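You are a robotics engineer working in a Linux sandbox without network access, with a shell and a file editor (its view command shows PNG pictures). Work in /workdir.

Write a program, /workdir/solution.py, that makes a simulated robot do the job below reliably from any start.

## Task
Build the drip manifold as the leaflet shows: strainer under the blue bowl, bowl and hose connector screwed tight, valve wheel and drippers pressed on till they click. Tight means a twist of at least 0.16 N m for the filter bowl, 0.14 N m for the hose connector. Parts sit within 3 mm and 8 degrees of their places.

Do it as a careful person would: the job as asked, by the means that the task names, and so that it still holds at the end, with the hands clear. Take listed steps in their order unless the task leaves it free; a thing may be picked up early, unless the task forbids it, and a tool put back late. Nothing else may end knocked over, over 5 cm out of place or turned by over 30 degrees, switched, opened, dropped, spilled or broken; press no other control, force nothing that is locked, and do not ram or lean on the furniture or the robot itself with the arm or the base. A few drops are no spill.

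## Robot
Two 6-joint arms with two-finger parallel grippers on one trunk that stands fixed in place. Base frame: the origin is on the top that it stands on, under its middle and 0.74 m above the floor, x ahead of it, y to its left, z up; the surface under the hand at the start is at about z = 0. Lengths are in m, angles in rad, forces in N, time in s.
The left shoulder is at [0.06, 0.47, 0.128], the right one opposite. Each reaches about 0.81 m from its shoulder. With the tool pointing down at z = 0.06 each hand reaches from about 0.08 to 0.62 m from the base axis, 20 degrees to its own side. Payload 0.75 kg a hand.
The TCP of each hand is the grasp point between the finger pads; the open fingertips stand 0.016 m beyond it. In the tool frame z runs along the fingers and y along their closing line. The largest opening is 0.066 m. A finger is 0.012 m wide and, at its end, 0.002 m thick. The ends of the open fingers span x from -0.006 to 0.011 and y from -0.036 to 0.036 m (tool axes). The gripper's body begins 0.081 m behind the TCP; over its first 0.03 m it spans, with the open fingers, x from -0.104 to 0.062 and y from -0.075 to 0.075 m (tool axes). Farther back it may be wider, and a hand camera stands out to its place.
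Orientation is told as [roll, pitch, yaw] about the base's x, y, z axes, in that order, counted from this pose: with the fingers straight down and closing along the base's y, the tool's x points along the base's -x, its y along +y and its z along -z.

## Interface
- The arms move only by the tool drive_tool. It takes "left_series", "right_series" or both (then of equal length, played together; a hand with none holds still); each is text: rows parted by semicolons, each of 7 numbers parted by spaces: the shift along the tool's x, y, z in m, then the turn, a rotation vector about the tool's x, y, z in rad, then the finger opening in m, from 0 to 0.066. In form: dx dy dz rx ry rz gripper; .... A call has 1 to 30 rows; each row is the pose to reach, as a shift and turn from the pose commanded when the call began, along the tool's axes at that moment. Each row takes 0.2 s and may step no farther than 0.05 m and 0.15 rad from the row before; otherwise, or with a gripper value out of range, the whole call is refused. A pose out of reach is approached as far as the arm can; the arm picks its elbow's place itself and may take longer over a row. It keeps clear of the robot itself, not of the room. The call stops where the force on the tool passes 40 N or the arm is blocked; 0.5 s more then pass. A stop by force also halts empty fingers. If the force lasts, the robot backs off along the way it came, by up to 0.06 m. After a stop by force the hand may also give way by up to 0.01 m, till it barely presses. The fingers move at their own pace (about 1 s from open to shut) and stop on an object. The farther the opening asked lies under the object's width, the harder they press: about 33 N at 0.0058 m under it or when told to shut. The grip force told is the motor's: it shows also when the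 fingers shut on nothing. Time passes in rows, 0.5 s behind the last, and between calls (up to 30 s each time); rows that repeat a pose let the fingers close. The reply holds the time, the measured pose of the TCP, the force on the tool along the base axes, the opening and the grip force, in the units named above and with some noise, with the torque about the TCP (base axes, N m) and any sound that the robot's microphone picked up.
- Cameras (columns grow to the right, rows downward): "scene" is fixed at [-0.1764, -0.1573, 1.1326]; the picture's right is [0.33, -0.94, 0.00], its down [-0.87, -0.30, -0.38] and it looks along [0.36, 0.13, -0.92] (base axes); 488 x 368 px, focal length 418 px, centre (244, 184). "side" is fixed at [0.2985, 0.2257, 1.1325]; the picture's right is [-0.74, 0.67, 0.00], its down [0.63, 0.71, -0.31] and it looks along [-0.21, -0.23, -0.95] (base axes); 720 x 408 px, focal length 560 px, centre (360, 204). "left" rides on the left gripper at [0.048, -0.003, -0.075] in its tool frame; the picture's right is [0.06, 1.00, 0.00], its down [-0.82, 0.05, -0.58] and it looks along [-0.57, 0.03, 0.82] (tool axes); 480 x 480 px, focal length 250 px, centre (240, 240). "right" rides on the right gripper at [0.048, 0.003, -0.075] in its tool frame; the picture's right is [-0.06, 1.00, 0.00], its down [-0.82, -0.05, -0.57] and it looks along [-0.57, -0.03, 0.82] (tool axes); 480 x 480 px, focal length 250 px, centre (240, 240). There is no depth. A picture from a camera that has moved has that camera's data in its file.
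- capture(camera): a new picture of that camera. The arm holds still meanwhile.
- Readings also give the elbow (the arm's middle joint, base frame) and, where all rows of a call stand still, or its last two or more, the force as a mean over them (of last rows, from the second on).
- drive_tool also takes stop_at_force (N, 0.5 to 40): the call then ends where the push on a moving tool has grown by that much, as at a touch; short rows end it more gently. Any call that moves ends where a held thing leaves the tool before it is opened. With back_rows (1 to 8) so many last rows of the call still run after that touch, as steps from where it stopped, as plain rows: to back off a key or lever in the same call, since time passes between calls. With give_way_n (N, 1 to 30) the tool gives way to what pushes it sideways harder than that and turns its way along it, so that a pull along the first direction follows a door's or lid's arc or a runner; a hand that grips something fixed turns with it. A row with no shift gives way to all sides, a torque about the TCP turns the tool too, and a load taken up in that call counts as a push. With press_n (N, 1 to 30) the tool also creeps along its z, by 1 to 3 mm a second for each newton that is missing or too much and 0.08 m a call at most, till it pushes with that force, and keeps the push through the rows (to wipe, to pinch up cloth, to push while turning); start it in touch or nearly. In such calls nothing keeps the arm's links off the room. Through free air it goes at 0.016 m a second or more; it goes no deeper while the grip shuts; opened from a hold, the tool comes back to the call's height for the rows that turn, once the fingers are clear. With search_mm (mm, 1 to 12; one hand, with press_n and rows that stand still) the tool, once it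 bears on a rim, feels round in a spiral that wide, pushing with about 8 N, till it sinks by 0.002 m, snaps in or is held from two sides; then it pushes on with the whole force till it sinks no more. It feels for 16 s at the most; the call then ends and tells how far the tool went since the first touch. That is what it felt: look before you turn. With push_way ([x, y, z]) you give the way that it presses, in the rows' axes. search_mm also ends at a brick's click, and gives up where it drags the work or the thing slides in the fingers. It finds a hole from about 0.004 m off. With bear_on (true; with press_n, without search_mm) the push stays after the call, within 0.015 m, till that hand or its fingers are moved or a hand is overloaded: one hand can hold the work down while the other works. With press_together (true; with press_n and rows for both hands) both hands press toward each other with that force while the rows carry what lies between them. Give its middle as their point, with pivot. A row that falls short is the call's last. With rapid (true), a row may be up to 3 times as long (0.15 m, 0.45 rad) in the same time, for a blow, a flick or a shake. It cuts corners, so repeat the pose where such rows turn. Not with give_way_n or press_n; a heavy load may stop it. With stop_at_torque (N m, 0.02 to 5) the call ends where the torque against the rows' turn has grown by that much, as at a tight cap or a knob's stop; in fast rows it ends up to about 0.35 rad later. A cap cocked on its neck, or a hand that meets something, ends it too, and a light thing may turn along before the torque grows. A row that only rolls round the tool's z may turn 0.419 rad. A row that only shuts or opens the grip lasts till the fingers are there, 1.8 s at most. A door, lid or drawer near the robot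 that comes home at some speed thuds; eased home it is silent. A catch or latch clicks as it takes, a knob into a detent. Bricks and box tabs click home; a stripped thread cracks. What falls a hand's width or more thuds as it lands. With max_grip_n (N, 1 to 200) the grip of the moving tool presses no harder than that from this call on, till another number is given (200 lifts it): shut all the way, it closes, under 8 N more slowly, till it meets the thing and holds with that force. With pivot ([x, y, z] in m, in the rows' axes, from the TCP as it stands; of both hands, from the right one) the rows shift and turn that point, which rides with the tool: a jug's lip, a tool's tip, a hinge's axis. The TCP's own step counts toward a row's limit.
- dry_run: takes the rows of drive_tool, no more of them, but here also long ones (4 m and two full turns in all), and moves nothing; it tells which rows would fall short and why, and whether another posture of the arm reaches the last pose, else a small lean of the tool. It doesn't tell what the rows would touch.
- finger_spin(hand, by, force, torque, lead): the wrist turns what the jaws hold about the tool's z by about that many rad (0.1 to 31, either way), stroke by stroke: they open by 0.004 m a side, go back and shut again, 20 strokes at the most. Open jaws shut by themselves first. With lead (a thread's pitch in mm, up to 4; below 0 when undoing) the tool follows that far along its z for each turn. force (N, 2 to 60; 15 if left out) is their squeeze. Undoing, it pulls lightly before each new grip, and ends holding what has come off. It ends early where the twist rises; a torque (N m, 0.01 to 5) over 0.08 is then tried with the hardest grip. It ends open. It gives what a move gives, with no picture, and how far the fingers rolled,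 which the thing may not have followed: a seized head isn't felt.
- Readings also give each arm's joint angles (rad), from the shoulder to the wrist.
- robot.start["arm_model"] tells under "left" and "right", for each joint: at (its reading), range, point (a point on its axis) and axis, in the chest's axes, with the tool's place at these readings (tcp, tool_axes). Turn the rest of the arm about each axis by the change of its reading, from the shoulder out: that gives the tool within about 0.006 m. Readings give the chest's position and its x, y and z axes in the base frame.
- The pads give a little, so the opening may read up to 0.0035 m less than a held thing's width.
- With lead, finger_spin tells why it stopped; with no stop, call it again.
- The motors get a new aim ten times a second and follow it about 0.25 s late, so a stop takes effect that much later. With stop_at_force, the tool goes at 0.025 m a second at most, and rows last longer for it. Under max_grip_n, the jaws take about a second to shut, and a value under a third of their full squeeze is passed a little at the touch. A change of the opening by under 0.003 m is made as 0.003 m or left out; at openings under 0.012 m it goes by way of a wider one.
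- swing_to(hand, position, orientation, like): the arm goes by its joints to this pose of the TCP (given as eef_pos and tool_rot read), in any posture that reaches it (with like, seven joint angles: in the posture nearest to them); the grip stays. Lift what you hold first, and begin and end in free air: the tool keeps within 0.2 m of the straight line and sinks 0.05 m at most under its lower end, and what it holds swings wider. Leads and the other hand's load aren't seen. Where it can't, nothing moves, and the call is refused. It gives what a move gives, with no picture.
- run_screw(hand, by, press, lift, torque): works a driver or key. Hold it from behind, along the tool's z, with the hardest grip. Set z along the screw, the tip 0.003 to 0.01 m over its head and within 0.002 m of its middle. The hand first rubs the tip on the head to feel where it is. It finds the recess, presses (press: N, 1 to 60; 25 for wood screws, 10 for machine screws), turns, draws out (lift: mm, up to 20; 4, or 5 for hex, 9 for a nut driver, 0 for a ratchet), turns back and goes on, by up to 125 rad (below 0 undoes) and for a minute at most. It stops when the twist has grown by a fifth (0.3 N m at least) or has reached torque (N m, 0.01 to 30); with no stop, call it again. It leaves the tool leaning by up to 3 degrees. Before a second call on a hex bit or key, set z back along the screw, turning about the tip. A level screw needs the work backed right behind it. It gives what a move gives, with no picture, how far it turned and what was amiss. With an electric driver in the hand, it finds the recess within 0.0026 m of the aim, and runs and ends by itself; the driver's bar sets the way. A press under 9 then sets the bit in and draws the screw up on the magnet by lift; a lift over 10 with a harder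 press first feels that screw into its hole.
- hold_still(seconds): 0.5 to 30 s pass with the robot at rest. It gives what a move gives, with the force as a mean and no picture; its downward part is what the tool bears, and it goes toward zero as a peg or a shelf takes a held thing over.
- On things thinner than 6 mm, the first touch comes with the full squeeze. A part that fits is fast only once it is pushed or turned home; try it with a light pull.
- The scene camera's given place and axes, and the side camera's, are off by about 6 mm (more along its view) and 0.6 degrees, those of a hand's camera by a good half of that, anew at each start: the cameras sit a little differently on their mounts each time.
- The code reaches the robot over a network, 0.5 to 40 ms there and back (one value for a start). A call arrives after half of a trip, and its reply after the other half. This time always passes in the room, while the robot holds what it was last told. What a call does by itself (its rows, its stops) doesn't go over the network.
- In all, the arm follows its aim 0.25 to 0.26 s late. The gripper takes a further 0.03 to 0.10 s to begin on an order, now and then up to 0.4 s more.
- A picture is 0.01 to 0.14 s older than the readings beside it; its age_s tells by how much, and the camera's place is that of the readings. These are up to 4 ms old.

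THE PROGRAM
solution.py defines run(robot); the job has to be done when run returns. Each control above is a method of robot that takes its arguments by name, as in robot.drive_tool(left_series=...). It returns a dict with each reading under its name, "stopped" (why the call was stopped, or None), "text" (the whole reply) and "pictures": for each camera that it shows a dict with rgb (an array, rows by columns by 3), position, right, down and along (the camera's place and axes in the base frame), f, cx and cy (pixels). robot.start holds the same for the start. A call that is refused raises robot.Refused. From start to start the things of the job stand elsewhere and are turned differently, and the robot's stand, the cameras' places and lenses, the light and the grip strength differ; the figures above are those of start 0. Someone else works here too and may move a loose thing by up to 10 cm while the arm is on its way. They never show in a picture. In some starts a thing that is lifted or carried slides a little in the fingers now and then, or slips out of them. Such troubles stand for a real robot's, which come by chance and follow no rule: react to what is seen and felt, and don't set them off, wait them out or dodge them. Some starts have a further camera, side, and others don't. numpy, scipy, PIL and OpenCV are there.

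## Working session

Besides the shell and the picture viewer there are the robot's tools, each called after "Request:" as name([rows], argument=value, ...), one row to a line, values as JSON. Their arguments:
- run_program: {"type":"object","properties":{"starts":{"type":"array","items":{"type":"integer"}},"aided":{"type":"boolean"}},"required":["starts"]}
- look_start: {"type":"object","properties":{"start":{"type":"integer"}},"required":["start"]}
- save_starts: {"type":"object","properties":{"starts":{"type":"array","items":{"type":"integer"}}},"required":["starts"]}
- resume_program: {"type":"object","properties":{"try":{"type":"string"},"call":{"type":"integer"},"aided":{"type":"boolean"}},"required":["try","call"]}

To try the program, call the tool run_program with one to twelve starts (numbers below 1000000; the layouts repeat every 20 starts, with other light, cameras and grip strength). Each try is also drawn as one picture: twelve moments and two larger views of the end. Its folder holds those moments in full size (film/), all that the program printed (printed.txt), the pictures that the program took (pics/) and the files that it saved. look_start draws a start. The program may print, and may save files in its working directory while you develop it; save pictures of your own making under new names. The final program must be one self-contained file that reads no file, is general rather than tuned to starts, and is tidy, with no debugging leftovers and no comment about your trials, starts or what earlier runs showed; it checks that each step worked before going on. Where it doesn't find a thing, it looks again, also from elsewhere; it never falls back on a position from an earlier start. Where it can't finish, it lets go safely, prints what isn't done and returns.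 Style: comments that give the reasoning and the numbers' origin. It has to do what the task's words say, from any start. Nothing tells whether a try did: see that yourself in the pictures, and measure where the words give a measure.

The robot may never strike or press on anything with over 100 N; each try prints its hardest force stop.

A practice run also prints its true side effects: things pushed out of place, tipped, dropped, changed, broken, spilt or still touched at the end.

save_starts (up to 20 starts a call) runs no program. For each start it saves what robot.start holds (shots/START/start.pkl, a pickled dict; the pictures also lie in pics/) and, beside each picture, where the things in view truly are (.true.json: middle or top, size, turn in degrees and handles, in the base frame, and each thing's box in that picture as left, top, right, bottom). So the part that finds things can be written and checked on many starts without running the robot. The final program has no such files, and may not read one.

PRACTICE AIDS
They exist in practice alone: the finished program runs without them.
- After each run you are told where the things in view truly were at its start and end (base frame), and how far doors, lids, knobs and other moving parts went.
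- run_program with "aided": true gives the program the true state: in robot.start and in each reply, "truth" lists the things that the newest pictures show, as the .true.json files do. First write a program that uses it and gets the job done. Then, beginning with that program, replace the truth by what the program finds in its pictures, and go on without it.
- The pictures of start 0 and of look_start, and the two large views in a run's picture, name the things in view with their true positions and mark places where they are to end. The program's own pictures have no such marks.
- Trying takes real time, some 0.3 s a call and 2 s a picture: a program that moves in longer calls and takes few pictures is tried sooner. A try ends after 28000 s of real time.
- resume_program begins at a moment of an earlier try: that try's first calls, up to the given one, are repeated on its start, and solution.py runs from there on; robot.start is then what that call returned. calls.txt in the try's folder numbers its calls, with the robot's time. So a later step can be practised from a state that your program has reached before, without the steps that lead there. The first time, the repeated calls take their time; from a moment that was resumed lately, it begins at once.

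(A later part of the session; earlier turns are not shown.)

```bash
cd /workdir && cat src/30_arm.py
```

```text
# ----------------------------------------------------------------------------------------------
# An arm: where its hand truly is, and how to bring it somewhere in spite of friction.
# ----------------------------------------------------------------------------------------------

class Setback(Exception):
    """A step has not worked; the job goes on from what is seen then."""


JOINTS = [0, 1, 3, 4, 5, 6]  # the readings list seven joints, of which the third is fixed

# Spread of what the readings don't know of an arm. The task gives "some millimetres and 2 to 6
# degrees"; comparing camera poses with readings shows most of that to be offsets of the joints.
ARM_ERRORS = np.r_[0.02, 0.02, 0.02, 0.04, 0.035, 0.03,  # joint offsets
                   0.004, 0.004, 0.004, 0.008, 0.008,  # shift and tilt of the foot
                   0.0004, 0.0004, 0.0004, 0.005, 0.005, 0.003,  # what is left of the camera's mount
                   0.03, 0.03, 0.03]  # sag of shoulder, elbow and wrist for each m of overhang
STIFFNESS = np.array([310, 310, 280, 130, 130, 130])  # N m / rad, from pressing on the bench
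PLAY = np.r_[[0.0004] * 3, [0.003] * 3]  # what that model leaves from one pose to the next


def eased(rows):
    """Shares of a way that start and end gently; the last is held for a row, to come to rest."""
    u = np.minimum(np.arange(1, rows + 2) / rows, 1)
    return u * u * (3 - 2 * u)


class Chain:
    """The arm's kinematics, as robot.start gives them."""

    def __init__(self, model, chest):
        self.zero = np.array(model["at"])[JOINTS]
        self.limits = np.array(model["range"])[JOINTS]
        self.points = placed(chest, np.array(model["point"])[JOINTS])
        self.axes = unit(np.array(model["axis"])[JOINTS] @ chest[:3, :3].T)
        self.tool = chest @ frame(model["tcp"], Rotation.from_matrix(np.transpose(model["tool_axes"])).as_matrix())
        self.shoulder = self.points[1]

    def forward(self, q):
        """The tool's pose, and a point on each joint's axis and that axis."""
        R, t = np.eye(3), np.zeros(3)
        points, axes = np.empty((6, 3)), np.empty((6, 3))
        for j in range(6):
            points[j], axes[j] = R @ self.points[j] + t, R @ self.axes[j]
            R = R @ turn(self.axes[j] * (q[j] - self.zero[j]))
            t = points[j] - R @ self.points[j]
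        return frame(t, R) @ self.tool, points, axes

    def jacobian(self, q):
        tool, points, axes = self.forward(q)
        return np.vstack([np.cross(axes, tool[:3, 3] - points).T, axes.T])


class Arm:
    def __init__(self, robot, side):
        self.robot, self.side = robot, side
        start = robot.start
        chest = frame(start["chest position"], Rotation.from_matrix(np.transpose(start["chest axes"])).as_matrix())
        self.chain = Chain(start["arm_model"][side], chest)
        self.errors = np.zeros(len(ARM_ERRORS))
        self.bias = np.zeros(6)  # what the last picture showed beyond the model
        self.mount = None  # the camera in the tool frame
        self.held = None
        self.snaps = 0  # how many have been heard during this arm's moves
        self.opening = FULLY_OPEN
        self.read(start)
        # The arm is commanded in joint aims: aim = wanted reading + offset + friction * falling.
        # A joint at rest sits in the middle of its friction, with the upper arm sagging a little.
        self.falling = np.full(6, 0.5)
        self.aim = self.q + (0, -0.0115, -0.0065, 0, 0, 0)
        self.offset = self.aim - self.q - self.lead(self.q, self.falling)
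        self.offsets = [self.offset]

    def read(self, reply):
        self.reply = reply
        self.width = reply[self.side + "_width"]
        self.force = np.array(reply.get(self.side + "_mean force", reply[self.side + "_wrist_force"]))
        axes = Rotation.from_euler("xyz", reply[self.side + "_tool_rot"]).as_matrix() @ FINGERS_DOWN
        self.reading = frame(reply[self.side + "_eef_pos"], axes)
        self.twist = -axes[:, 2] @ reply[self.side + "_moment"]  # only the last joint's friction is in this
        # Angles are told in steps of 0.1 degree but the position to 0.1 mm, so all are combined.
        q = np.array(reply[self.side + "_joint angles"])[JOINTS]
        weight = np.array([8, 8, 8, 1, 1, 1])
        slope = np.vstack([weight[:, None] * self.chain.jacobian(q), np.eye(6)])
        gap = np.r_[weight * twist_to(self.chain.forward(q)[0], self.reading), np.zeros(6)]
        self.q = q + np.linalg.lstsq(slope, gap, rcond=None)[0]

    def modelled(self, q, errors=None):
        errors = self.errors if errors is None else errors
        tool, points, axes = self.chain.forward(q)
        overhang = -np.cross(axes, placed(tool, (0, 0, -0.11)) - points)[:, 2]
        true_q = q + errors[:6]
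        true_q[[1, 2, 4]] += errors[17:] * overhang[[1, 2, 4]]
        foot = frame(self.chain.shoulder)
        foot = twisted(foot, np.r_[errors[6:11], 0]) @ inverse(foot)
        return foot @ self.chain.forward(true_q)[0] @ twisted(np.eye(4), errors[11:17])

    def pose_at(self, q):
        return twisted(self.modelled(q), self.bias)

    @property
    def pose(self):
        return self.pose_at(self.q)

    def reach(self, position):
        return np.linalg.norm((position - self.chain.shoulder)[:2])

    def joints_for(self, pose, near=None):
        """The readings at which the hand truly has this pose, or None if it is out of reach."""
        if near is None:  # elbow up, facing the place, wrist turned the short way
            facing = heading(pose[:3, 3] - 0.2 * pose[:3, 2] - self.chain.shoulder)
            roll = wrapped(heading(pose[:3, 1]) - np.pi / 2 - facing)
            near = np.array([facing * self.chain.axes[0, 2], 0, 1.9, 0, 1.25, -roll * self.chain.axes[0, 2]])
        q = np.array(near)
        for _ in range(25):
            gap = twist_to(self.pose_at(q), pose)
            if np.abs(gap).max() < 2e-5:
                inside = (q > self.chain.limits[:, 0] + 0.06) & (q < self.chain.limits[:, 1] - 0.06)
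                return q if inside.all() else None
            step = np.linalg.lstsq(self.chain.jacobian(q), gap, rcond=1e-3)[0]
            q += step / max(1, np.abs(step).max() / 0.5)
        return None

    def lead(self, q, falling):
        """How much lower a joint's aim has to lie for it to slide toward smaller angles. These are
        the least widths of friction seen in slow sweeps; the shoulder's grows with its load."""
        reach = self.reach(placed(self.chain.forward(q)[0], (0, 0, -0.1)))
        return -falling * np.array([0.002, 0.004 + 0.06 * reach, 0.009, 0, 0.005, 0.003])

    def send(self, aims, **options):
        """One drive_tool call through these joint aims, with the present opening."""
        start = inverse(self.chain.forward(self.aim)[0])
        rows = []
        for aim in aims:
            step = start @ self.chain.forward(aim)[0]
            rows.append(" ".join(f"{v:.6f}" for v in (*step[:3, 3], *rotvec(step[:3, :3]), self.opening)))
        try:
            reply = self.robot.drive_tool(**{self.side + "_series": "; ".join(rows)}, **options)
        except self.robot.Refused as refusal:
            raise Setback(f"the robot refused a move: {refusal}")
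        self.snaps += any("snap" in line or "click" in line for line in reply["text"].splitlines() if "heard" in line)
        self.aim = np.array(aims[-1])
        self.read(reply)
        if reply["stopped"] or "commanded pose is now the measured one" in reply["text"]:
            self.aim = self.q.copy()
        return reply

    def follow(self, path, push=None, **options):
        """Drives through joint angles, a row each.

        Without a push the move is to touch nothing, and what it leaves undone goes into the offset, so
        that a joint that sticks is urged harder the next time. With a push (N, downward) each joint's
        aim lies beyond its place by just the torque that this takes, so that nothing pushes sideways."""
        last, aims = self.q, [self.aim]
        for q in path:
            moves = np.abs(q - last) > 0.001
            self.falling = np.where(moves, q < last, self.falling)
            last = np.where(moves, q, last)
            aim = q + self.offset + self.lead(q, self.falling) - (push or 0) * self.chain.jacobian(q)[2] / STIFFNESS
            rows = int(self.rows_between(aims[-1], aim)) + 1
            aims += list(np.linspace(aims[-1], aim, rows + 1)[1:])
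        for first in range(1, len(aims), 30):
            reply = self.send(aims[first:first + 30], **options)
            if reply["stopped"]:
                raise Setback(reply["stopped"])
        if push is None:
            self.offset = self.aim - self.q - self.lead(self.q, self.falling)
            self.offsets.append(self.offset)
        return reply

    def unwind(self):
        """Stops urging all joints but the shoulder, or they would break away during its next move."""
        others = np.arange(6) != 1
        self.offset = np.where(others, np.mean(self.offsets[-25:], 0), self.offset)
        self.falling = np.where(others, 0.5, self.falling)

    def rows_between(self, start, end):
        """A row may step 0.05 m and 0.15 rad; a tenth is kept in hand."""
        twist = twist_to(self.chain.forward(start)[0], self.chain.forward(end)[0])
        return max(np.linalg.norm(twist[:3]) / 0.045, np.linalg.norm(twist[3:]) / 0.135)

    def swing(self, start, end):
        """Rows from one set of joint angles to another, easing in and out."""
        marks = np.linspace(start, end, 5)
        rows = int(np.ceil(1.7 * sum(map(self.rows_between, marks, marks[1:])))) + 1
        return start + np.outer(eased(rows), end - start)

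    def trace(self, poses, **options):
        """Drives through poses, a row each. At the end of the reach, some on the way may lie beyond it."""
        path = [self.q]
        for pose in poses:
            q = self.joints_for(pose, path[-1])
            path += [] if q is None else [q]
        if q is None:
            raise Setback("the place is out of reach")
        return self.follow(path[1:], **options)

    def glide(self, pose, step=0.025, **options):
        """Drives along the straight line to a pose."""
        twist = twist_to(self.pose, pose)
        rows = int(1.5 * max(np.linalg.norm(twist[:3]) / step, np.linalg.norm(twist[3:]) / 0.1)) + 1
        return self.trace([twisted(self.pose, u * twist) for u in eased(rows)], **options)

    def lowered(self, q, point, height):
        """The joint angles after the shoulder alone has brought a point of the hand to a height."""
        q = q.copy()
        for _ in range(2):
            place = placed(self.pose_at(q), point)
            q[1] += (place[2] - height) / self.reach(place)
        return q

    def miss(self, point, goal):
        """How far beside a goal a point of the hand would come down by the shoulder alone."""
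        return (goal - placed(self.pose_at(self.lowered(self.q, point, goal[2])), point))[:2]

    def settle(self, point, height):
        """Brings a point of the hand to within 1 mm of a height; the shoulder may need urging."""
        for _ in range(4):
            self.follow([self.lowered(self.q, point, height)] * 2)
            if abs(placed(self.pose, point)[2] - height) < 0.001:
                break

    def hover(self, pose, point, above, within=0.0005):
        """Brings the hand to where a turn of the shoulder alone lowers its point onto the pose.

        A joint breaks away by 3 to 7 mrad at the least, so the long links are left as soon as they are
        near and the last millimetre is made up by the wrist. Returns the sideways miss."""
        goal = placed(pose, point)
        wanted = self.joints_for(pose, self.q)
        if wanted is None:
            raise Setback("the place is out of reach")
        wanted = self.lowered(wanted, point, goal[2] + above)
        for attempt in range(12):
            miss, step = self.miss(point, goal), wanted - self.q
            off = np.abs(step) > (0.004, max(0.4 * above, 0.0015) / self.reach(goal), 0.006, 0.015, 0.015, 0.02)
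            if off.any() and attempt < 5:
                step[np.abs(step) < 0.002] = 0
                step[1] *= off[1] or step[1] > 0
            elif np.linalg.norm(miss) > within and attempt < 11:
                tool, points, axes = self.chain.forward(self.q)
                swing = np.cross(axes[3:5], placed(tool, point) - points[3:5])[:, :2].T
                step = np.r_[0, 0, 0, np.clip(np.linalg.solve(swing, miss), -0.02, 0.02), 0]
            else:
                self.unwind()
                return np.linalg.norm(miss)
            self.follow([self.q + step] * 2)

    def mean_twist(self):
        """A reading scatters by 0.02 N m; four of them halve that."""
        twists = [self.twist]
        for _ in range(3):
            self.read(self.robot.hold_still(seconds=0.5))
            twists.append(self.twist)
        return np.mean(twists)

    def jaws(self, opening, **options):
        self.opening = opening
        return self.send([self.aim], **options)
```

```bash
cd /workdir && sed -n 345,385p runs/018_start310/log.txt | cut -c1-220; echo; sed -n 240,275p runs/018_start303/log.txt | cut -c1-220; cat src/35_clearance.py; grep -n "def stand_body" -A16 src/10_shapes.py
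```

```text
 306   ## DROP [ 100.5 -264.4  107.2]
 306   ** SETBACK dropped
 307   jaws 0 -> 0.0 25.0
 308   jaws 57 -> 57.3 0.0
 309 == filter bowl loose
 310   go r [ 100.8 -249.8  289.7] yaw 89 lean 23
 311  look r loc=1 [(210, 0.86), (182, 0.97)] bias [ 0.   0.  -0.2] man [177.1 138.5] 88.4 t=454
 311   leaflet (array([-147.5,   60.9,    0. ]), np.float64(80.9)) 0.004
 311   find blue 9 foot [ 132.5 -299.2   30.4] axis [ 42.3 -38.7] up 0.02 
 311   find red 9 foot [ 199.  -365.6    9. ] axis [0. 0.] up 1.00 
 311 == filter bowl loose
 313   go r [ 171.8 -334.1   94.5] yaw -223 lean -45
 314  look r loc=1 [(34, 0.67), (141, 0.93)] bias [-0.   0.1 -0.1] man [177.1 138.4] 88.4 t=462
 314   resting blue ok=1 171 0.94 foot [ 131.9 -298.8   32.6] axis [ 42.2 -38.7] 
 314   find blue 0.07 foot [ 131.9 -298.8   32.7] axis [ 42.2 -38.7] up -0.04 [([0.158, -0.32, 0.032], 92, -134.0, [-0.001, 0.065])]
 315    !! right hand out of reach, approached as far as the arm can: row 3 (row 3: the arm would meet the robot's body; short by 0.003 m and 0.0 rad)
 316  look r loc=1 [(0, 0.0), (130, 0.96)] bias [-0. -0.  0.] man [177.1 138.4] 88.4 t=464
 316   resting blue ok=1 110 0.88 foot [ 131.9 -298.9   32.4] axis [ 42.5 -38.4] 
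 316   find blue 0.07 foot [ 131.9 -298.9   32.4] axis [ 42.4 -38.5] up -0.03 [([0.158, -0.32, 0.032], 92, -134.0, [-0.001, 0.065])]
 317    !! right hand out of reach, approached as far as the arm can: row 1 (row 1: the arm would meet the robot's body; short by 0.013 m and 0.035 rad)
 318    !! right hand out of reach, approached as far as the arm can: row 1 (row 1: the arm would meet the robot's body; short by 0.012 m and 0.035 rad)
 319    !! right hand out of reach, approached as far as the arm can: row 1 (row 1: the arm would meet the robot's body; short by 0.012 m and 0.035 rad)
 320    !! right hand out of reach, approached as far as the arm can: row 1 (row 1: the arm would meet the robot's body; short by 0.012 m and 0.035 rad)
 321    !! right hand out of reach, approached as far as the arm can: row 1 (row 1: the arm would meet the robot's body; short by 0.012 m and 0.035 rad)
 324   hover 0.81
 325    !! right hand out of reach, approached as far as the arm can: row 2 (row 2: the arm would meet the robot's body; short by 0.01 m and 0.087 rad)
 326    !! right hand out of reach, approached as far as the arm can: row 1 (row 1: the arm would meet the robot's body; short by 0.013 m and 0.07 rad)
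 327    !! right hand out of reach, approached as far as the arm can: row 1 (row 1: the arm would meet the robot's body; short by 0.013 m and 0.07 rad)
 328    !! right hand out of reach, approached as far as the arm can: row 1 (row 1: the arm would meet the robot's body; short by 0.013 m and 0.07 rad)
 329   jaws 0 -> 37.0 32.3
 330   jaws 65 -> 65.0 0.0
 330   ** SETBACK the fingers have not got it
 331 == filter bowl loose
 332   go r [ 173.  -334.8   95.8] yaw -222 lean -46
 333  look r loc=1 [(38, 0.6), (137, 0.93)] bias [ 0.1  0.1 -0. ] man [177.1 138.4] 88.4 t=479
 333   resting blue ok=1 174 0.95 foot [ 131.5 -299.4   32.6] axis [ 41.6 -39.3] 
 333   find blue 0.07 foot [ 131.5 -299.5   32.6] axis [ 41.6 -39.3] up -0.03 [([0.157, -0.321, 0.032], 92, -135.0, [-0.002, 0.065])]
 334    !! right hand out of reach, approached as far as the arm can: row 2 (row 2: the arm would meet the robot's body; short by 0.007 m and 0.0 rad)
 335  look r loc=1 [(23, 0.74), (129, 0.95)] bias [ 0.1  0.  -0. ] man [177.1 138.4] 88.4 t=481
 335   resting blue ok=1 160 0.96 foot [ 131.5 -299.4   32.5] axis [ 41.6 -39.4] 
 335   find blue 0.07 foot [ 131.5 -299.4   32.5] axis [ 41.6 -39.4] up -0.03 [([0.157, -0.321, 0.032], 92, -135.0, [-0.002, 0.065])]

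 192   go r [ 297.6 -197.9  238.8] yaw -178 lean -0
 193  look r loc=1 [(273, 0.61), (13, 0.65)] bias [-0.   0.   0.1] man [ 154.6 -133.2] -90.0 t=375
 193   leaflet (array([367.8,  41.2,   0. ]), np.float64(-62.4)) 0.004
 193   find white 9 foot [ 17.1 -59.4   0. ] axis [0. 0.] up 1.00 
 193 == valve wheel loose
 195   go r [ 19.8 -69.   66.8] yaw -256 lean -40
 196  look r loc=1 [(24, 0.53), (7, 0.88)] bias [-0.   0.1  0.1] man [ 154.6 -133.2] -90.0 t=384
 196   resting white ok=1 49 0.57 foot [ 24.7 -55.8   0. ] axis [0. 0.] 
 196   find white 0.07 foot [ 24.8 -55.6   0. ] axis [0. 0.] up 1.00 [([0.029, -0.063, 0.016], 83, 130.0, [-0.006, 0.038])]
 196   find red 0.12 foot [ 45.4 323.4   9. ] axis [0. 0.] up 1.00 [([0.05, 0.323, 0.022], 0, 97.0, [0.009, 0.034]), ([0.056, 0.273, 0.022], 0, 97.0, [0.009, 0.034])]
 198  look r loc=0 [(0, 0.0), (0, 0.0)] bias [0. 0. 0.] man [ 154.6 -133.2] -90.0 t=386
 198   resting white ok=1 40 0.49 foot [ 21.6 -53.3   0.1] axis [0. 0.] 
 198   find white 0.07 None 
 198   find white 9 foot [-95.8 -53.1   0.1] axis [0. 0.] up 1.00 
 198   ** SETBACK it is not where it was
 199    !! right hand out of reach, approached as far as the arm can: row 1 (row 1: the arm would meet the robot's body; short by 0.012 m and 0.017 rad)
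 199 == valve wheel loose
 199   ** SETBACK there is no clear way
 200    !! right hand out of reach, approached as far as the arm can: row 1 (row 1: the arm would meet the robot's body; short by 0.013 m and 0.035 rad)
 200 == valve wheel loose
 200   ** SETBACK there is no clear way
 201    !! right hand out of reach, approached as far as the arm can: row 1 (row 1: the arm would meet the robot's body; short by 0.018 m and 0.07 rad)
 201 == valve wheel loose
 201   ** SETBACK there is no clear way
 202    !! right hand out of reach, approached as far as the arm can: row 1 (row 1: the arm would meet the robot's body; short by 0.028 m and 0.105 rad)
 202 == valve wheel loose
 202   ** SETBACK there is no clear way
 203    !! right hand out of reach, approached as far as the arm can: row 1 (row 1: the arm would meet the robot's body; short by 0.034 m and 0.122 rad)
 203 == valve wheel loose
 203   ** SETBACK there is no clear way
 204    !! right hand out of reach, approached as far as the arm can: row 1 (row 1: the arm would meet the robot's body; short by 0.018 m and 0.07 rad)
 204 == valve wheel loose
 204   ** SETBACK there is no clear way
 205    !! right hand out of reach, approached as far as the arm can: row 1 (row 1: the arm would meet the robot's body; short by 0.033 m and 0.122 rad)
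 205 == valve wheel loose
 205   ** SETBACK there is no clear way


# ----------------------------------------------------------------------------------------------
# Clearance. The robot does not keep clear of the room, so every way is checked beforehand, with
# the arm as a chain of balls (x, y, z, radius).
# ----------------------------------------------------------------------------------------------

# The hand in its tool frame (mm): rail, camera, the block opposite it, motor and wrist. The
# finger's y counts from its pad. Taken from the task's figures and from pictures of the hand.
HAND_BALLS = MM * np.array([(0, y, -97, 22) for y in (-56, -28, 0, 28, 56)] + [
    (50, 0, -82, 20), (25, 0, -110, 24), (-97, 0, -112, 28), (-62, 0, -122, 24),
    (0, 0, -135, 36), (0, 0, -170, 34), (0, 0, -210, 36)])
FINGER_BALLS = MM * np.array([(-2, 2, 13.5, 2.5), (3.5, 2, 13.5, 2.5), (9, 2, 13.5, 2.5), (-3, 4, 4, 4), (7, 5, 4, 5),
                              (-7, 6, -10, 6), (8, 9, -10, 8), (-12, 9, -27, 8), (11, 15, -27, 10),
                              (-17, 12, -46, 11), (13, 19, -46, 14), (0, 15, -68, 18)])
LINK_RADIUS = 0.035
SIDE_LIMIT = 0.59  # the arms' feet end this far to either side


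def stand_body(arms):
    """The robot's camera mast and the feet of its arms."""
    cones = lathe("black", [(0, 54), (50, 54), (50, 42), (112, 42)])
    cones += lathe("black", [(0, 30), (600, 30)], (0, 0, 100), unit(np.array([-0.35, 0, 1])))
    for arm in arms:
        foot = arm.chain.shoulder * (1, 1, 0) / MM
        cones += lathe("black", [(0, 104), (12, 104), (12, 68), (80, 68), (80, 48), (160, 48)], foot)
    body = Body("stand", cones)
    body.pose = np.eye(4)
    return body


def placed_balls(pose, balls):
    return np.c_[placed(pose, balls[:, :3]), balls[:, 3]]


def hand_balls(opening):
    """The rest of the hand, with 5 mm for the doubt about its shape, and then the fingers."""
    finger = FINGER_BALLS + (0, opening / 2, 0, 0)
    return np.vstack([HAND_BALLS + (0, 0, 0, 0.005), finger, finger * (1, -1, 1, 1)])


def link_balls(arm, q):
    """Five balls of the upper arm, from above its foot to its bend, and six of the forearm."""
    _, joints, axes = arm.chain.forward(q)
    bend = joints[1] + turn(-0.2 * axes[1]) @ (joints[2] - joints[1])
    points = np.vstack([np.linspace(joints[1], bend, 9)[4:], np.linspace(joints[2], joints[4], 7)[:-1]])
    return np.c_[points, np.full(len(points), LINK_RADIUS)]


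def part_balls(part, pose):
    """Balls round the rims of a part."""
    angle = np.arange(8) * np.pi / 4
    rims = [(part.radius - 0.003) * np.c_[np.cos(angle), np.sin(angle), 0 * angle] + z * UP
            for z in (0.003, part.body_height - 0.003)]
    points = placed(pose, np.vstack([*rims, (part.height - 0.003) * UP]))
    return np.c_[points, np.full(len(points), 0.003)]


def gap_to_solids(balls, cones, boxes, bench=True):
    """The least distance of the balls from the solids and the bench; below zero where they cut in."""
    def outside(*beyond):
        beyond = np.stack(beyond)
        return np.linalg.norm(np.maximum(beyond, 0), axis=0) + np.minimum(beyond.max(0), 0)

    offset = balls[:, None, :3] - cones[:, :3]
    z = (offset * cones[:, 3:6]).sum(2)
    r = np.sqrt(np.maximum((offset ** 2).sum(2) - z ** 2, 0))
    gaps = [balls[:, 2]] * bench
    gaps += [outside(r - cones[:, [7, 9]].max(1), cones[:, 6] - z, z - cones[:, 8]).min(1, initial=1)]
    gaps += [outside(*(np.abs((balls[:, :3] - middle) @ R) - half).T) for R, middle, half, _, _ in boxes]
    return (np.min(gaps, 0) - balls[:, 3]).min()


def gap_between(some, others):
    return (np.linalg.norm(some[:, None, :3] - others[:, :3], axis=2) - some[:, 3:] - others[:, 3]).min()


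class Clearance:
    """The least gap between an arm, with what it carries, and all else that is known. With an opening
    it is for a plan: the hand is taken as empty, and the other arm will have made way."""

    def __init__(self, world, arm, but=(), opening=None):
        self.arm = arm
        bodies = world.bodies(but=[arm.held, world.other(arm).held if opening else None, *but])
        self.cones, boxes = solids(bodies)
        self.boxes = [(R, middle, half + world.leaflet_doubt * (bodies[i] is world.leaflet), stuff, i)
                      for R, middle, half, stuff, i in boxes]
        # An elbow swings out behind its foot when the hand works close by. At the manifold's far end it
        # has to; on the board's side it is kept in, since the bench may end at a wall there.
        for side in (-1, 1) if world.board.pose is None else [np.sign(world.board.position[1])]:
            self.boxes.append((np.eye(3), np.array([0, side * (SIDE_LIMIT + 1), 0]), np.ones(3), 0, 0))
        self.hand, self.others = hand_balls(opening or max(arm.opening, arm.width)), None
        if opening is None:
            other = world.other(arm)
            self.others = np.vstack([placed_balls(other.pose, hand_balls(FULLY_OPEN)), link_balls(other, other.q)])
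            if arm.held:
                self.hand = np.vstack([self.hand, part_balls(arm.held, arm.held.in_hand)])

    def of_balls(self, balls):
        """The other arm is given 20 mm more, since both may be off their readings."""
        gap = gap_to_solids(balls, self.cones, self.boxes)
        return gap if self.others is None else min(gap, gap_between(balls, self.others) - 0.02)

    def of_hand(self, pose):
        return self.of_balls(placed_balls(pose, self.hand))

    def __call__(self, q):
        hand, links = placed_balls(self.arm.pose_at(q), self.hand), link_balls(self.arm, q)
        return min(self.of_balls(np.vstack([hand, links])), gap_between(hand, links[:5]))
```

View /workdir/runs/018_start310/film.png

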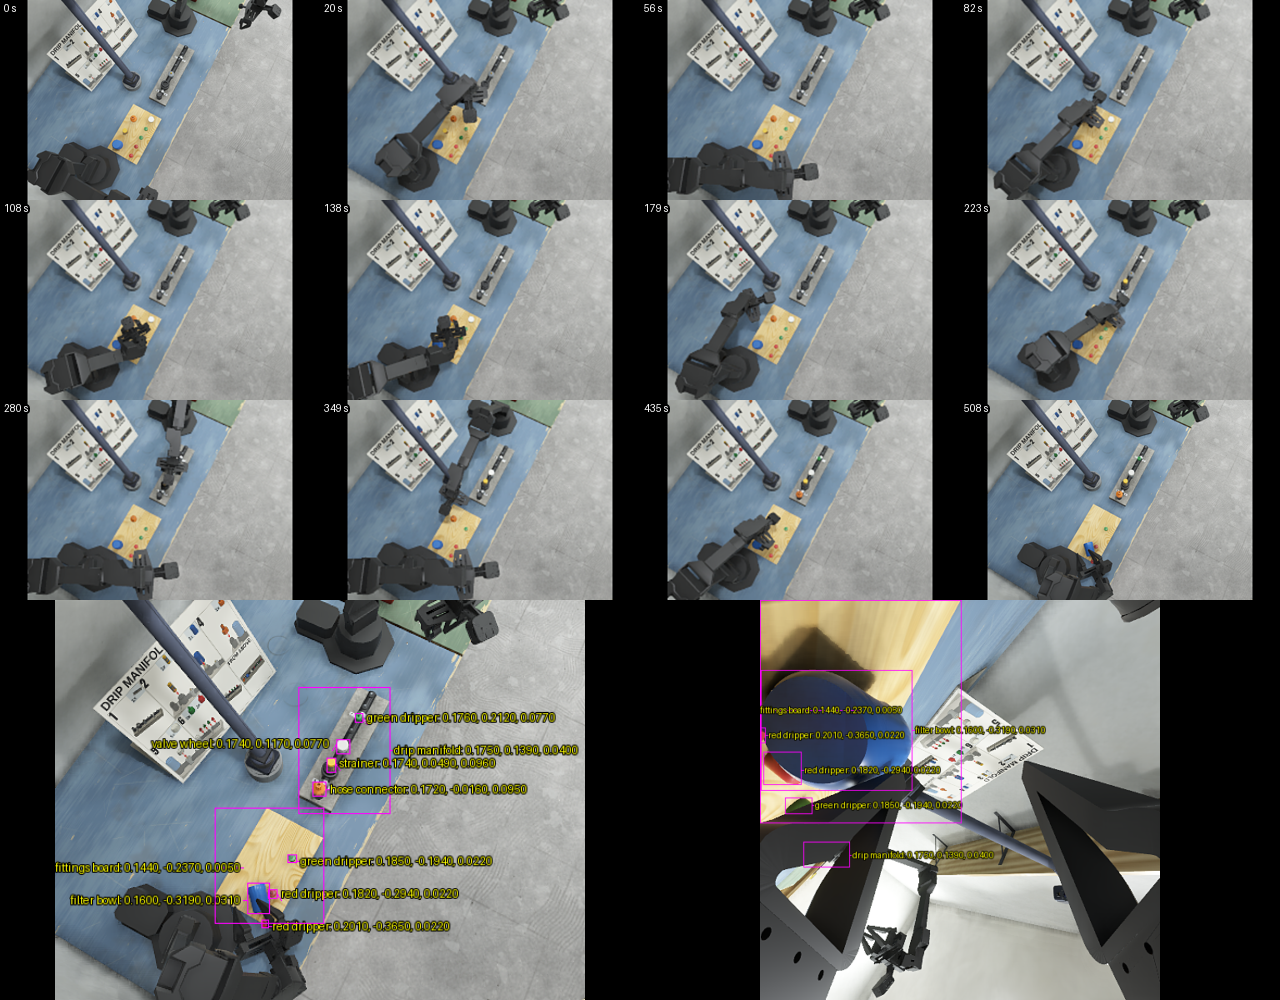

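```bash
cd /workdir && cat src/10_shapes.py | sed -n 1,139p; grep -l "out of reach" runs/*/log.txt
```

```text
# ----------------------------------------------------------------------------------------------
# Shapes, as stacks of cones and a few boxes. The sizes (mm) were measured by fitting these
# outlines to close pictures of the things from many sides.
# ----------------------------------------------------------------------------------------------

# Typical colours. Only their ratios are used, so the light and a camera's cast drop out.
COLOURS = dict(bench=(120, 155, 195), slab=(165, 165, 160), black=(48, 50, 56), valve=(140, 150, 163),
               brass=(175, 145, 45), barb=(130, 140, 155), steel=(200, 203, 208), wood=(230, 200, 140),
               yellow=(215, 175, 40), mesh=(115, 115, 125), blue=(35, 85, 190), orange=(220, 110, 35),
               white=(225, 225, 225), red=(190, 35, 35), green=(35, 140, 65))
STUFF = {name: i for i, name in enumerate(COLOURS)}
DARK = 20  # added before taking logarithms, so that the grain of dark pixels does not count
LOG_COLOURS = np.log(np.array(list(COLOURS.values()), float) + DARK)


def lathe(stuff, outline, origin=(0, 0, 0), axis=UP):
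    """Cones (origin, axis, z0, r0, z1, r1, stuff) through an outline of (height, radius) in mm."""
    return [np.r_[np.multiply(origin, MM), axis, np.multiply([*a, *b], MM), STUFF[stuff]]
            for a, b in zip(outline, outline[1:]) if b[0] > a[0]]


def box(stuff, middle, half):
    return np.multiply(middle, MM), np.multiply(half, MM), STUFF[stuff]


class Body:
    def __init__(self, name, cones=(), boxes=(), rest=np.eye(4)):
        self.name = name
        self.cones = np.reshape(cones, (-1, 11))
        self.boxes = list(boxes)
        self.rest = rest  # its pose when it stands at the origin
        self.pose = None

    @property
    def position(self):
        return self.pose[:3, 3]

    @property
    def axis(self):
        return self.pose[:3, 2]


# Places along the manifold (mm from the slab's middle, toward the drippers).
INLET, FILTER, VALVE, BARBS = -155.1, -90.4, -22.6, (32.1, 72.1, 112.1, 152.1)
SLAB_TOP, BOARD_TOP = 29.6, 9.0


def manifold_body():
    on_pipe, along = (0, 0, 45.7), (1, 0, 0)
    cones = lathe("black", [(INLET, 11.9), (167, 11.9), (169, 9.9)], on_pipe, along)
    boxes = [box("slab", (0, 0, SLAB_TOP / 2), (178.7, 48.9, SLAB_TOP / 2))]
    for clamp in (-126.3, 92.1):
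        cones += lathe("steel", [(clamp - 5, 13.7), (clamp + 5, 13.7)], on_pipe, along)
        boxes.append(box("steel", (clamp, 0, SLAB_TOP + 0.5), (5, 32, 0.5)))
    for barb in BARBS:
        cones += lathe("black", [(45.7, 7.5), (62.6, 7.5)], (barb, 0, 0))
        cones += lathe("barb", [(62.6, 3), (70.8, 3), (71.8, 2.3)], (barb, 0, 0))
    cones += lathe("valve", [(SLAB_TOP, 15.8), (63.7, 15.8), (67.5, 6)], (VALVE, 0, 0))
    cones += lathe("brass", [(67.5, 3.8), (76.2, 3.8), (77.2, 3)], (VALVE, 0, 0))
    cones += lathe("black", [(SLAB_TOP, 21.5), (40, 22.7), (66.9, 22.7), (66.9, 16.9), (78.5, 16.9),
                             (80, 15.4)], (FILTER, 0, 0))
    cones += lathe("black", [(SLAB_TOP, 14.6), (67, 14.6), (67, 12), (77, 12), (78.5, 10.5)], (INLET, 0, 0))
    return Body("manifold", cones, boxes)


def board_body():
    return Body("board", boxes=[box("wood", (0, 0, BOARD_TOP / 2), (129.2, 84.5, BOARD_TOP / 2))])


def leaflet_body(thickness):
    """The sheet leans back by 30 degrees; a thickness of 100 mm takes in the prop behind it."""
    return Body("leaflet", boxes=[box("white", (0, 153, -thickness / 2), (210, 153, thickness / 2))],
                rest=frame((0, -0.0965, 0), turn((np.pi / 3, 0, 0))))


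class Part(Body):
    """A round part. Its origin is the middle of its open foot, and z is its axis."""

    def __init__(self, name, colour, cones, grip, seat, rim, fit, tight=None):
        super().__init__(name, cones)
        self.colour = colour
        self.fit, self.tight = fit, tight  # "stand", "screw" (till so many N m) or "press"
        self.height = self.cones[:, 8].max()
        self.radius = self.cones[:, [7, 9]].max()
        self.body_height = self.cones[self.cones[:, 9] > 0.8 * self.radius, 8].max()  # without a nozzle
        self.grip_height, self.grip_width = np.multiply(grip, MM)  # where the pads take it
        self.seat = np.multiply([seat[0], 0, seat[1]], MM)  # its foot when home, on the manifold
        self.rim = rim * MM  # height of the top of what it goes onto
        self.depth = self.rim - self.seat[2]
        self.clear_height = self.height - self.grip_height + 0.035  # lifts the fingertips 30 mm over it
        self.state = "loose"  # then "held", "started" (on its seat, but not yet fast) and "home"
        self.in_hand = self.on_manifold = None  # its pose in what carries it
        self.gripped = None  # its pose in the hand when it was last known for sure
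        self.last_seen = None  # where it was when it went missing
        self.starts = self.misses = 0  # how often it has been set onto its seat, and has not gone on
        self.turned, self.twists = 0.0, []  # how far the hand has turned it, and what it felt
        self.fast = False  # its snap has been heard, or its twist felt

    @property
    def middle(self):
        return placed(self.pose, self.height / 2 * UP)

    @property
    def upright(self):
        return self.axis[2] > 0.98

    def lose(self):
        self.last_seen = self.position
        self.state, self.pose, self.on_manifold = "loose", None, None


def parts_in_order():
    """The leaflet's steps; from the valve outward it shows the drippers red, green, green, red."""
    strainer = (lathe("yellow", [(0, 10.9), (12.4, 10.9)]) + lathe("mesh", [(12.4, 10.9), (24.3, 10.9)])
                + lathe("yellow", [(24.3, 10.9), (30.3, 10.9)]) + lathe("mesh", [(30.3, 10.9), (42.2, 10.9)])
                + lathe("yellow", [(42.2, 10.9), (54.7, 10.9), (56, 9.6)]))
    bowl = lathe("blue", [(0, 22.1), (17, 22.2), (17, 21.2), (57.9, 21.4), (64, 18.1)])
    connector = lathe("orange", [(0, 16.5), (15.8, 16.5), (21, 8.4), (28, 8.4), (28, 7.9), (39.6, 7.9),
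                                 (42, 6.7)])
    wheel = lathe("white", [(0, 15.6), (15.2, 15.7), (18, 13.5)])
    dripper = [(0, 9), (5.6, 9.8), (12.1, 9.9), (15, 8.6), (15, 3), (22, 3.1), (25, 2.3)]
    parts = [Part("strainer", "yellow", strainer, (44, 22), (FILTER, 68), 80, "stand"),
             Part("filter bowl", "blue", bowl, (45, 43), (FILTER, 67), 80, "screw", 0.16),
             Part("hose connector", "orange", connector, (10, 33), (INLET, 68.5), 78.5, "screw", 0.14),
             Part("valve wheel", "white", wheel, (10, 31), (VALVE, 68), 77.2, "press")]
    for barb, colour in zip(BARBS, ("red", "green", "green", "red")):
        parts.append(Part(colour + " dripper", colour, lathe(colour, dripper), (9, 19.5), (barb, 64), 71.8, "press"))
    return parts


# Corners of a finger's outline in the tool frame, y counted from its pad: along the front edge to
# the tip, across the tip, and back along the rear edge. Triangulated in the hand cameras' pictures.
FINGER = MM * np.array([(19.0, 24.9, -35.7), (8.96, 2.52, 14.77), (11.4, 0.16, 16.35), (-1.08, -0.05, 16.0),
                        (-12.94, 3.25, -16.76), (-25.3, 6.71, -50.8)])
PINCH = MM * np.array([1, 0, 11])  # the point between the pads that is put on a part's axis
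TIPS = MM * np.array([5, 0, 16])  # the middle between the fingertips
FULLY_OPEN = 0.066
runs/018_start303/log.txt
runs/018_start310/log.txt
```

```bash
cd /workdir && cat src/25_finding.py; cat exp/ds.py exp/f5.py exp/replay.py
```

```text
# ----------------------------------------------------------------------------------------------
# Finding things anywhere in a picture, roughly, by their colours.
# ----------------------------------------------------------------------------------------------

# Blueness, greenness and lightness (logarithms of ratios) beside the bench's own, and their spreads,
# as sampled in pictures of all cameras.
TONES = dict(bench=((0, 0, -0.1), (0.12, 0.06, 0.45)), slab=((-0.32, 0, 0.05), (0.1, 0.06, 0.28)),
             black=((-0.25, 0, -0.8), (0.13, 0.06, 0.38)), valve=((-0.25, 0, 0.1), (0.15, 0.15, 0.3)),
             wood=((-0.68, 0.08, 0.1), (0.17, 0.055, 0.4)), white=((-0.33, 0, 0.4), (0.1, 0.06, 0.18)))
# Outlines round the sampled blueness and greenness of each colour, in hundredths. Glare washes a
# colour out toward grey at (-31, 0), so they are wedges that point there.
HUES = dict(green=[(-38, 11), (-10, 11), (30, 100), (-100, 100), (-85, 42)],
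            yellow=[(-78, 18), (-78, 27), (-200, 75), (-200, 41), (-118, 18)],
            orange=[(-62, 0), (-200, 39), (-200, -22), (-62, -6)],
            red=[(-48, -8), (-200, -35), (-200, -100), (-100, -70), (-38, -14)],
            blue=[(11, -18), (11, 14), (100, 25), (100, -18)],
            white=[(-19, -7), (-19, 4), (-38, 4), (-42, 1), (-52, 1), (-52, -4)],
            bench=[(-17, -6), (-17, 6), (13, 6), (13, -6)])


def tones(view):
    """The picture's tones beside the bench's, which is the bluest large area in front of the robot."""
    if view.tones is None:
        red, green, blue = np.log(view.smooth + DARK).transpose(2, 0, 1)
        tone = np.dstack([blue - red, green - (red + blue) / 2, (red + green + blue) / 3])
        points = np.mgrid[-0.05:0.4:0.01, -0.4:0.4:0.01, 0:1].reshape(3, -1).T
        u, v = view.pixels(points[view.shows(points)]).round().astype(int).T
        sample = tone[v, u][np.abs(tone[v, u, 0] - 0.35) < 0.25]  # no camera's cast is stronger
        bench = (0.33, 0.02, 5.1)
        if len(sample) > 30:
            bench = np.median(sample[sample[:, 0] >= np.median(sample[:, 0])], 0)
        view.tones = (tone - bench).astype(np.float32)
    return view.tones


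def unlikeness(tone, stuff):
    middle, spread = np.float32(TONES[stuff])
    return (((tone - middle) / spread) ** 2).sum(-1)


def shows_stuff(view, stuff):
    """The pixels that have this stuff's colour. White differs from black only by its lightness."""
    if stuff not in view.masks:
        table, corner = np.zeros((201, 301), np.uint8), np.array([-200, -100])
        cv2.fillPoly(table, [np.int32(HUES[stuff] - corner)], 1)
        index = np.clip((100 * tones(view)[..., :2]).round().astype(int) - corner, 0, (300, 200))
        light = tones(view)[..., 2] > (-0.2 if stuff == "white" else -np.inf)
        view.masks[stuff] = (table[index[..., 1], index[..., 0]] > 0) & light & (view.hidden == 0)
    return view.masks[stuff]


def border(body, grow):
    """Points round the top face of a body's first box, so much outside (or inside) its edge."""
    middle, half, _ = body.boxes[0]
    u, v = np.linspace(-1, 1, 10), np.linspace(-1, 1, 6)
    ring = [(a, s) for a in u for s in (-1, 1)] + [(s, b) for b in v for s in (-1, 1)]
    return middle + np.c_[ring * (half[:2] + grow), np.full(len(ring), half[2])]


def landmarks(body):
    """Groups of points of a large thing, each with the tone that it should show."""
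    stuff = dict(manifold="slab", board="wood", leaflet="white")[body.name]
    groups = [(stuff, border(body, -0.008)), ("bench", border(body, 0.012))]
    if body.name == "manifold":  # the light valve and the wide dark filter head tell its ends apart
        ring = np.c_[np.cos(np.arange(8) * np.pi / 4), np.sin(np.arange(8) * np.pi / 4), np.zeros(8)]
        pipe = [(u, 0, 52) for u in (-160, -145, -60, -50, 10, 30, 50, 70, 115, 135, 155)]
        groups += [("black", MM * np.array(pipe)), ("valve", MM * (9 * ring + (VALVE, 0, 62))),
                   ("black", MM * (17 * ring + (FILTER, 0, 60)))]
    return groups


def find_large(view, body):
    """Where on the bench the body's landmarks fit the view best, and how well (0 to 1): a swarm of
    guesses at x, y and yaw, of which the best are scattered ever less."""
    rng = np.random.default_rng(0)
    groups = [(np.exp(-0.4 * unlikeness(tones(view), stuff)), placed(body.rest, points))
              for stuff, points in landmarks(body)]
    swarm = rng.uniform((-0.6, -0.55, -np.pi), (0.65, 0.55, np.pi), (30000, 3))
    swarm = swarm[view.shows(swarm * (1, 1, 0), -60)]
    if len(swarm) < 100:
        return 0.0, None
    distance = np.linalg.norm(swarm[:, :2].mean(0) - view.pose[:2, 3]) + view.pose[2, 3]
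    for blur in (0.012, 0.008, 0.005, 0.003, 0.002, 0.001):
        cos, sin = np.cos(swarm[:, 2:]), np.sin(swarm[:, 2:])
        score = np.ones(len(swarm))
        for like, (x, y, z) in ((like, points.T) for like, points in groups):
            points = np.dstack([swarm[:, :1] + cos * x - sin * y, swarm[:, 1:2] + sin * x + cos * y, 0 * cos + z])
            soft = cv2.GaussianBlur(np.where(view.hidden, 0.3, like), (0, 0), blur * view.focal / distance)
            seen = cv2.remap(soft, view.pixels(points).astype(np.float32), None, cv2.INTER_LINEAR, borderValue=0.3)
            score *= seen.mean(1)
        if body.name == "leaflet":  # it is set up to be read from the robot's place
            score *= swarm[:, 1] * cos[:, 0] > swarm[:, 0] * sin[:, 0]
        best = swarm[np.argsort(-score)[:150]]
        scatter = rng.standard_normal((3000, 3)) * blur * (1.5, 1.5, 10) * rng.random((3000, 1))
        scatter[::4, 2] += np.pi
        swarm = np.vstack([best, np.tile(best, (20, 1)) + scatter])
    x, y, yaw = best[0]
    return score.max() ** (1 / len(groups)), frame((x, y, 0), turn(yaw * UP)) @ body.rest


def silhouette(view, part, others=()):
    """A grid of pixels round a part, and at which of them its own colour should show."""
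    size = 1.3 * np.hypot(part.radius, part.height / 2) * view.focal / max(view.local(part.middle)[2], 0.03)
    pixels = (view.pixels(part.middle) + size * np.mgrid[-1:1:30j, -1:1:30j].reshape(2, -1).T).round().astype(int)
    pixels = pixels[((pixels >= 0) & (pixels < view.rgb.shape[1::-1])).all(1)]
    pixels = pixels[view.hidden[pixels[:, 1], pixels[:, 0]] == 0]
    _, stuff, owner = cast(view.pose[:3, 3], view.rays(pixels), *solids([part, *others]))
    return pixels, (owner == 0) & (stuff == STUFF[part.colour])


def colour_share(view, part, others):
    """What share of the part shows its colour where it is thought to be; None if it is out of sight."""
    pixels, own = silhouette(view, part, others)
    if own.sum() < 40 or not view.shows(part.middle, -10):
        return None
    return shows_stuff(view, part.colour)[pixels[own, 1], pixels[own, 0]].mean()


def cover(view, part, patch):
    """How well a part and a patch of its colour cover each other, from 0 to 1."""
    pixels, own = silhouette(view, part)
    shown = patch[pixels[:, 1], pixels[:, 0]]
    return (own & shown).sum() / max((own | shown).sum(), 1)


def blobs(view, part, others):
    """Patches of a part's colour and size that the other things do not explain, each as a mask, its
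    middle pixel and the height of what lies under it."""
    mask = cv2.morphologyEx(shows_stuff(view, part.colour).astype(np.uint8), cv2.MORPH_OPEN, np.ones((3, 3)))
    eye, (v, u) = view.pose[:3, 3], np.nonzero(mask[::3, ::3])
    if not len(u):
        return
    rays = view.rays(3.0 * np.c_[u, v])
    distance, stuff, owner = (np.concatenate(column) for column in zip(*(
        cast(eye, rays[i:i + 2000], *solids(others)) for i in range(0, len(rays), 2000))))
    like = [STUFF[part.colour], STUFF["white"]] + [STUFF[name] for name in (
        ("slab", "valve", "steel", "barb", "black", "mesh") if part.colour == "white" else ("brass",))]
    explained = np.zeros_like(mask)
    explained[3 * v, 3 * u] = np.isin(stuff, like) | (distance > 1.5 * eye[2] + 0.25)
    mask[cv2.dilate(explained, np.ones((7, 7))) > 0] = 0
    join = int(0.014 * view.focal / eye[2]) if part.colour == "yellow" else 2  # across the strainer's mesh
    count, labels = cv2.connectedComponents(cv2.dilate(mask, np.ones((join + 1, join + 1))))
    for label in range(1, count):
        patch = (labels == label) & (mask > 0)
        middle = np.mean(np.nonzero(patch), 1)[::-1]
        ray = view.rays(middle[None])
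        depth = cast(eye, ray, *solids([body for body in others if body.boxes]))[0][0]
        area = patch.sum() * (depth / view.focal) ** 2
        if 0.25 < area / (np.pi * part.radius ** 2) < 7 and patch.sum() > 8:
            yield patch, middle, (eye + depth * ray[0])[2]


def resting_poses(view, part, patch, middle, ground):
    """The likeliest ways in which the part rests at a patch: standing, and the three others that cover
    the patch best. Of a standing part only the top may show its colour."""
    ways = [(np.eye(3), part.height / 2)]
    if part.body_height > 0.9 * part.height:  # it has a flat top to stand on
        ways.append((turn((np.pi, 0, 0)), part.height / 2))
    ways += [(turn(yaw * UP) @ turn((0, np.pi / 2, 0)), part.radius) for yaw in np.arange(16) * np.pi / 8]
    part, found = copy.copy(part), []
    for axes, height in ways:
        aim = middle
        for _ in range(2):  # the second time with its own middle pixel on the patch's
            part.pose = frame(view.on_level(aim, ground + height) - axes[:, 2] * part.height / 2, axes)
            pixels, own = silhouette(view, part)
            aim = aim + middle - pixels[own].mean(0) if own.any() else aim
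        found.append((cover(view, part, patch), part.pose))
    poses = [found[0][1]] + [pose for _, pose in sorted(found[1:], key=lambda entry: -entry[0])[:3]]
    by_top = frame(view.on_level(middle, ground + part.height - 0.004) * (1, 1, 0) + ground * UP)
    return poses + [by_top] * bool(np.linalg.norm(by_top - poses[0]) > 0.005)
import sys; sys.path.insert(0,'/workdir/exp')
from lib import *
import glob
RUNS=sorted(f[14:-4] for f in glob.glob('/workdir/data/[0-9]*.pkl'))
def runs(n): return sorted(f.split('/')[-2] for f in glob.glob(f'/workdir/runs/{n}*/rec.pkl'))
def recs(s):
    if '_' not in s: return pickle.load(open(f'/workdir/data/{s}.pkl','rb'))
    files=[f for f in sorted(glob.glob(f'/workdir/runs/{s}/pics/*.png')) if '/000_' not in f]
    return [dict(r,file=files[r['n']],run=s) for r in pickle.load(open(f'/workdir/runs/{s}/rec.pkl','rb'))]
class FArm:
    def __init__(s,y): s.held=None; s.chain=type('c',(),dict(shoulder=np.array([0.06,y,0.128])))
def world(r):
    w=World.__new__(World); w.arms=[FArm(0.47),FArm(-0.47)]
    w.manifold,w.board=w.fixtures=manifold_body(),board_body(); w.leaflet,w.stand=leaflet_body(100),stand_body(w.arms); w.parts=parts_in_order()
    w.manifold.pose,w.board.pose,w.leaflet.pose=r['large']; a=w.arms[r['side']=='right']; a.pose=r['tool']; a.mount=r['mount']
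    for p,(st,pose,ih,g,held) in zip(w.parts,r['parts']):
        p.state,p.pose,p.in_hand,p.gripped=st,pose,ih,g
        if held: a.held=p
    v=View({**r['pic'],'rgb':cv2.imread(r['file'])[...,::-1].copy()}); v.pose=r['pose']; v.located=r['located']; v.hide_fingers(v.pose@inverse(r['mount']),r['width'])
    return w,a,v
def crop(v,fits,centre,half=50,k=4,text=''):
    c=v.pixels(centre).round().astype(int)-half
    im=cv2.warpAffine(((v.rgb/255.)**.8*255).astype(np.uint8),np.array([[k,0,-k*c[0]+(k-1)/2],[0,k,-k*c[1]+(k-1)/2]],float),(int(2*half*k),int(2*half*k)),flags=cv2.INTER_CUBIC)
    for f in fits:
        for p,g in zip(v.pixels(f.edges.points),f.good): cv2.circle(im,tuple(((p-c+0.5)*k*16-8).astype(int)),14,(0,255,255) if g else (255,0,255),-1,cv2.LINE_AA,4)
    cv2.putText(im,text,(3,12),0,0.4,(255,255,0),1,cv2.LINE_AA); return im[...,::-1]
def sheet(ims,cols,out='/workdir/view/a.png'):
    ims=list(ims)+[0*ims[0]]*(-len(ims)%cols); cv2.imwrite(out,np.vstack([np.hstack(ims[i:i+cols]) for i in range(0,len(ims),cols)]))
from ds import *
ims=[]
for a in sys.argv[1:]:
    s,i,k=a.split(':'); s=s if s in RUNS else [x for x in runs('0') if x.endswith(s)][-1]
    r=[r for r in recs(s) if r['i']==int(i)][0]; w,a,v=world(r); P=w.parts[int(k)]; fits=[]; P.starts=k=='0'
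    for p in w.parts:
        if p.state=='loose': p.pose=None
    old=w.fit_part
    def fp(view,part,spread):
        f=old(view,part,spread)
        if part is P and f.quality>0.5: fits.append((f,part.pose)); print('  ',part.position*1000,f'up {part.axis[2]:.1f} {f.matches()[0]} {f.matches()[1]:.2f}',f.accepted)
        return f
    w.fit_part=fp; T=[t['centre'] for t in r['truth'] if t['name']==P.name]; print(s,i,T); w.review_parts(v)
    m=shows_stuff(v,P.colour).astype(np.uint8); v.rgb=v.rgb.copy(); v.rgb[(m>0)&(cv2.erode(m,np.ones((3,3)))==0)]=0
    ims.append(crop(v,[f for f,p in fits if p is P.pose],P.position if P.pose is not None else np.array(T[0]),40,3,f'{s} {i}'))
sheet(ims,5)
import sys,os,pickle,types,glob,cv2
class End(BaseException): pass
class Fake:
    class Refused(Exception): pass
    def __init__(s,d,upto=None):
        s.log=pickle.load(open(d+'/log.pkl','rb')); s.start=s.log[0][2]; s.i=0; s.upto=upto or len(s.log)-1; s.d=d
        files=[f for f in sorted(glob.glob(d+'/pics/*.png')) if not os.path.basename(f).startswith('000_')]
        s.files=dict(zip([i for i,l in enumerate(s.log) if l[0]=='capture'],files))
    def reply(s,i):
        m,k,o=s.log[i]
        if m=='capture':
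            import gc; gc.collect(); c=k['camera']; assert s.files[i].endswith(c+'.png')
            o={**o,'pictures':{c:{**o['pictures'][c],'rgb':cv2.imread(s.files[i])[...,::-1].copy()}}}
        return o
    def __getattr__(s,n):
        def f(**kw):
            if s.i>=s.upto: raise End()
            s.i+=1
            assert s.log[s.i][0]==n,(s.i,s.log[s.i][0],n)
            return s.reply(s.i)
        return f
def load(d,fresh=False):
    src=open('/workdir/solution.py' if fresh else d+'/solution.py').read()
    M=types.ModuleType('m'); exec(compile(src,'sol','exec'),M.__dict__); return M
def folder(d): return '/workdir/runs/'+[x for x in sorted(os.listdir('/workdir/runs')) if x.startswith(d) or x.endswith('start'+d)][-1]
def replay(d,upto=None,fresh=False,prep=None):
    d=folder(d)
    M=load(d,fresh); r=Fake(d,upto)
    if prep: prep(M,r)
    j=M.Job(r)
    try: j.build()
    except End: pass
    except M.Setback as e: print('setback',e)
    return M,j,r
```

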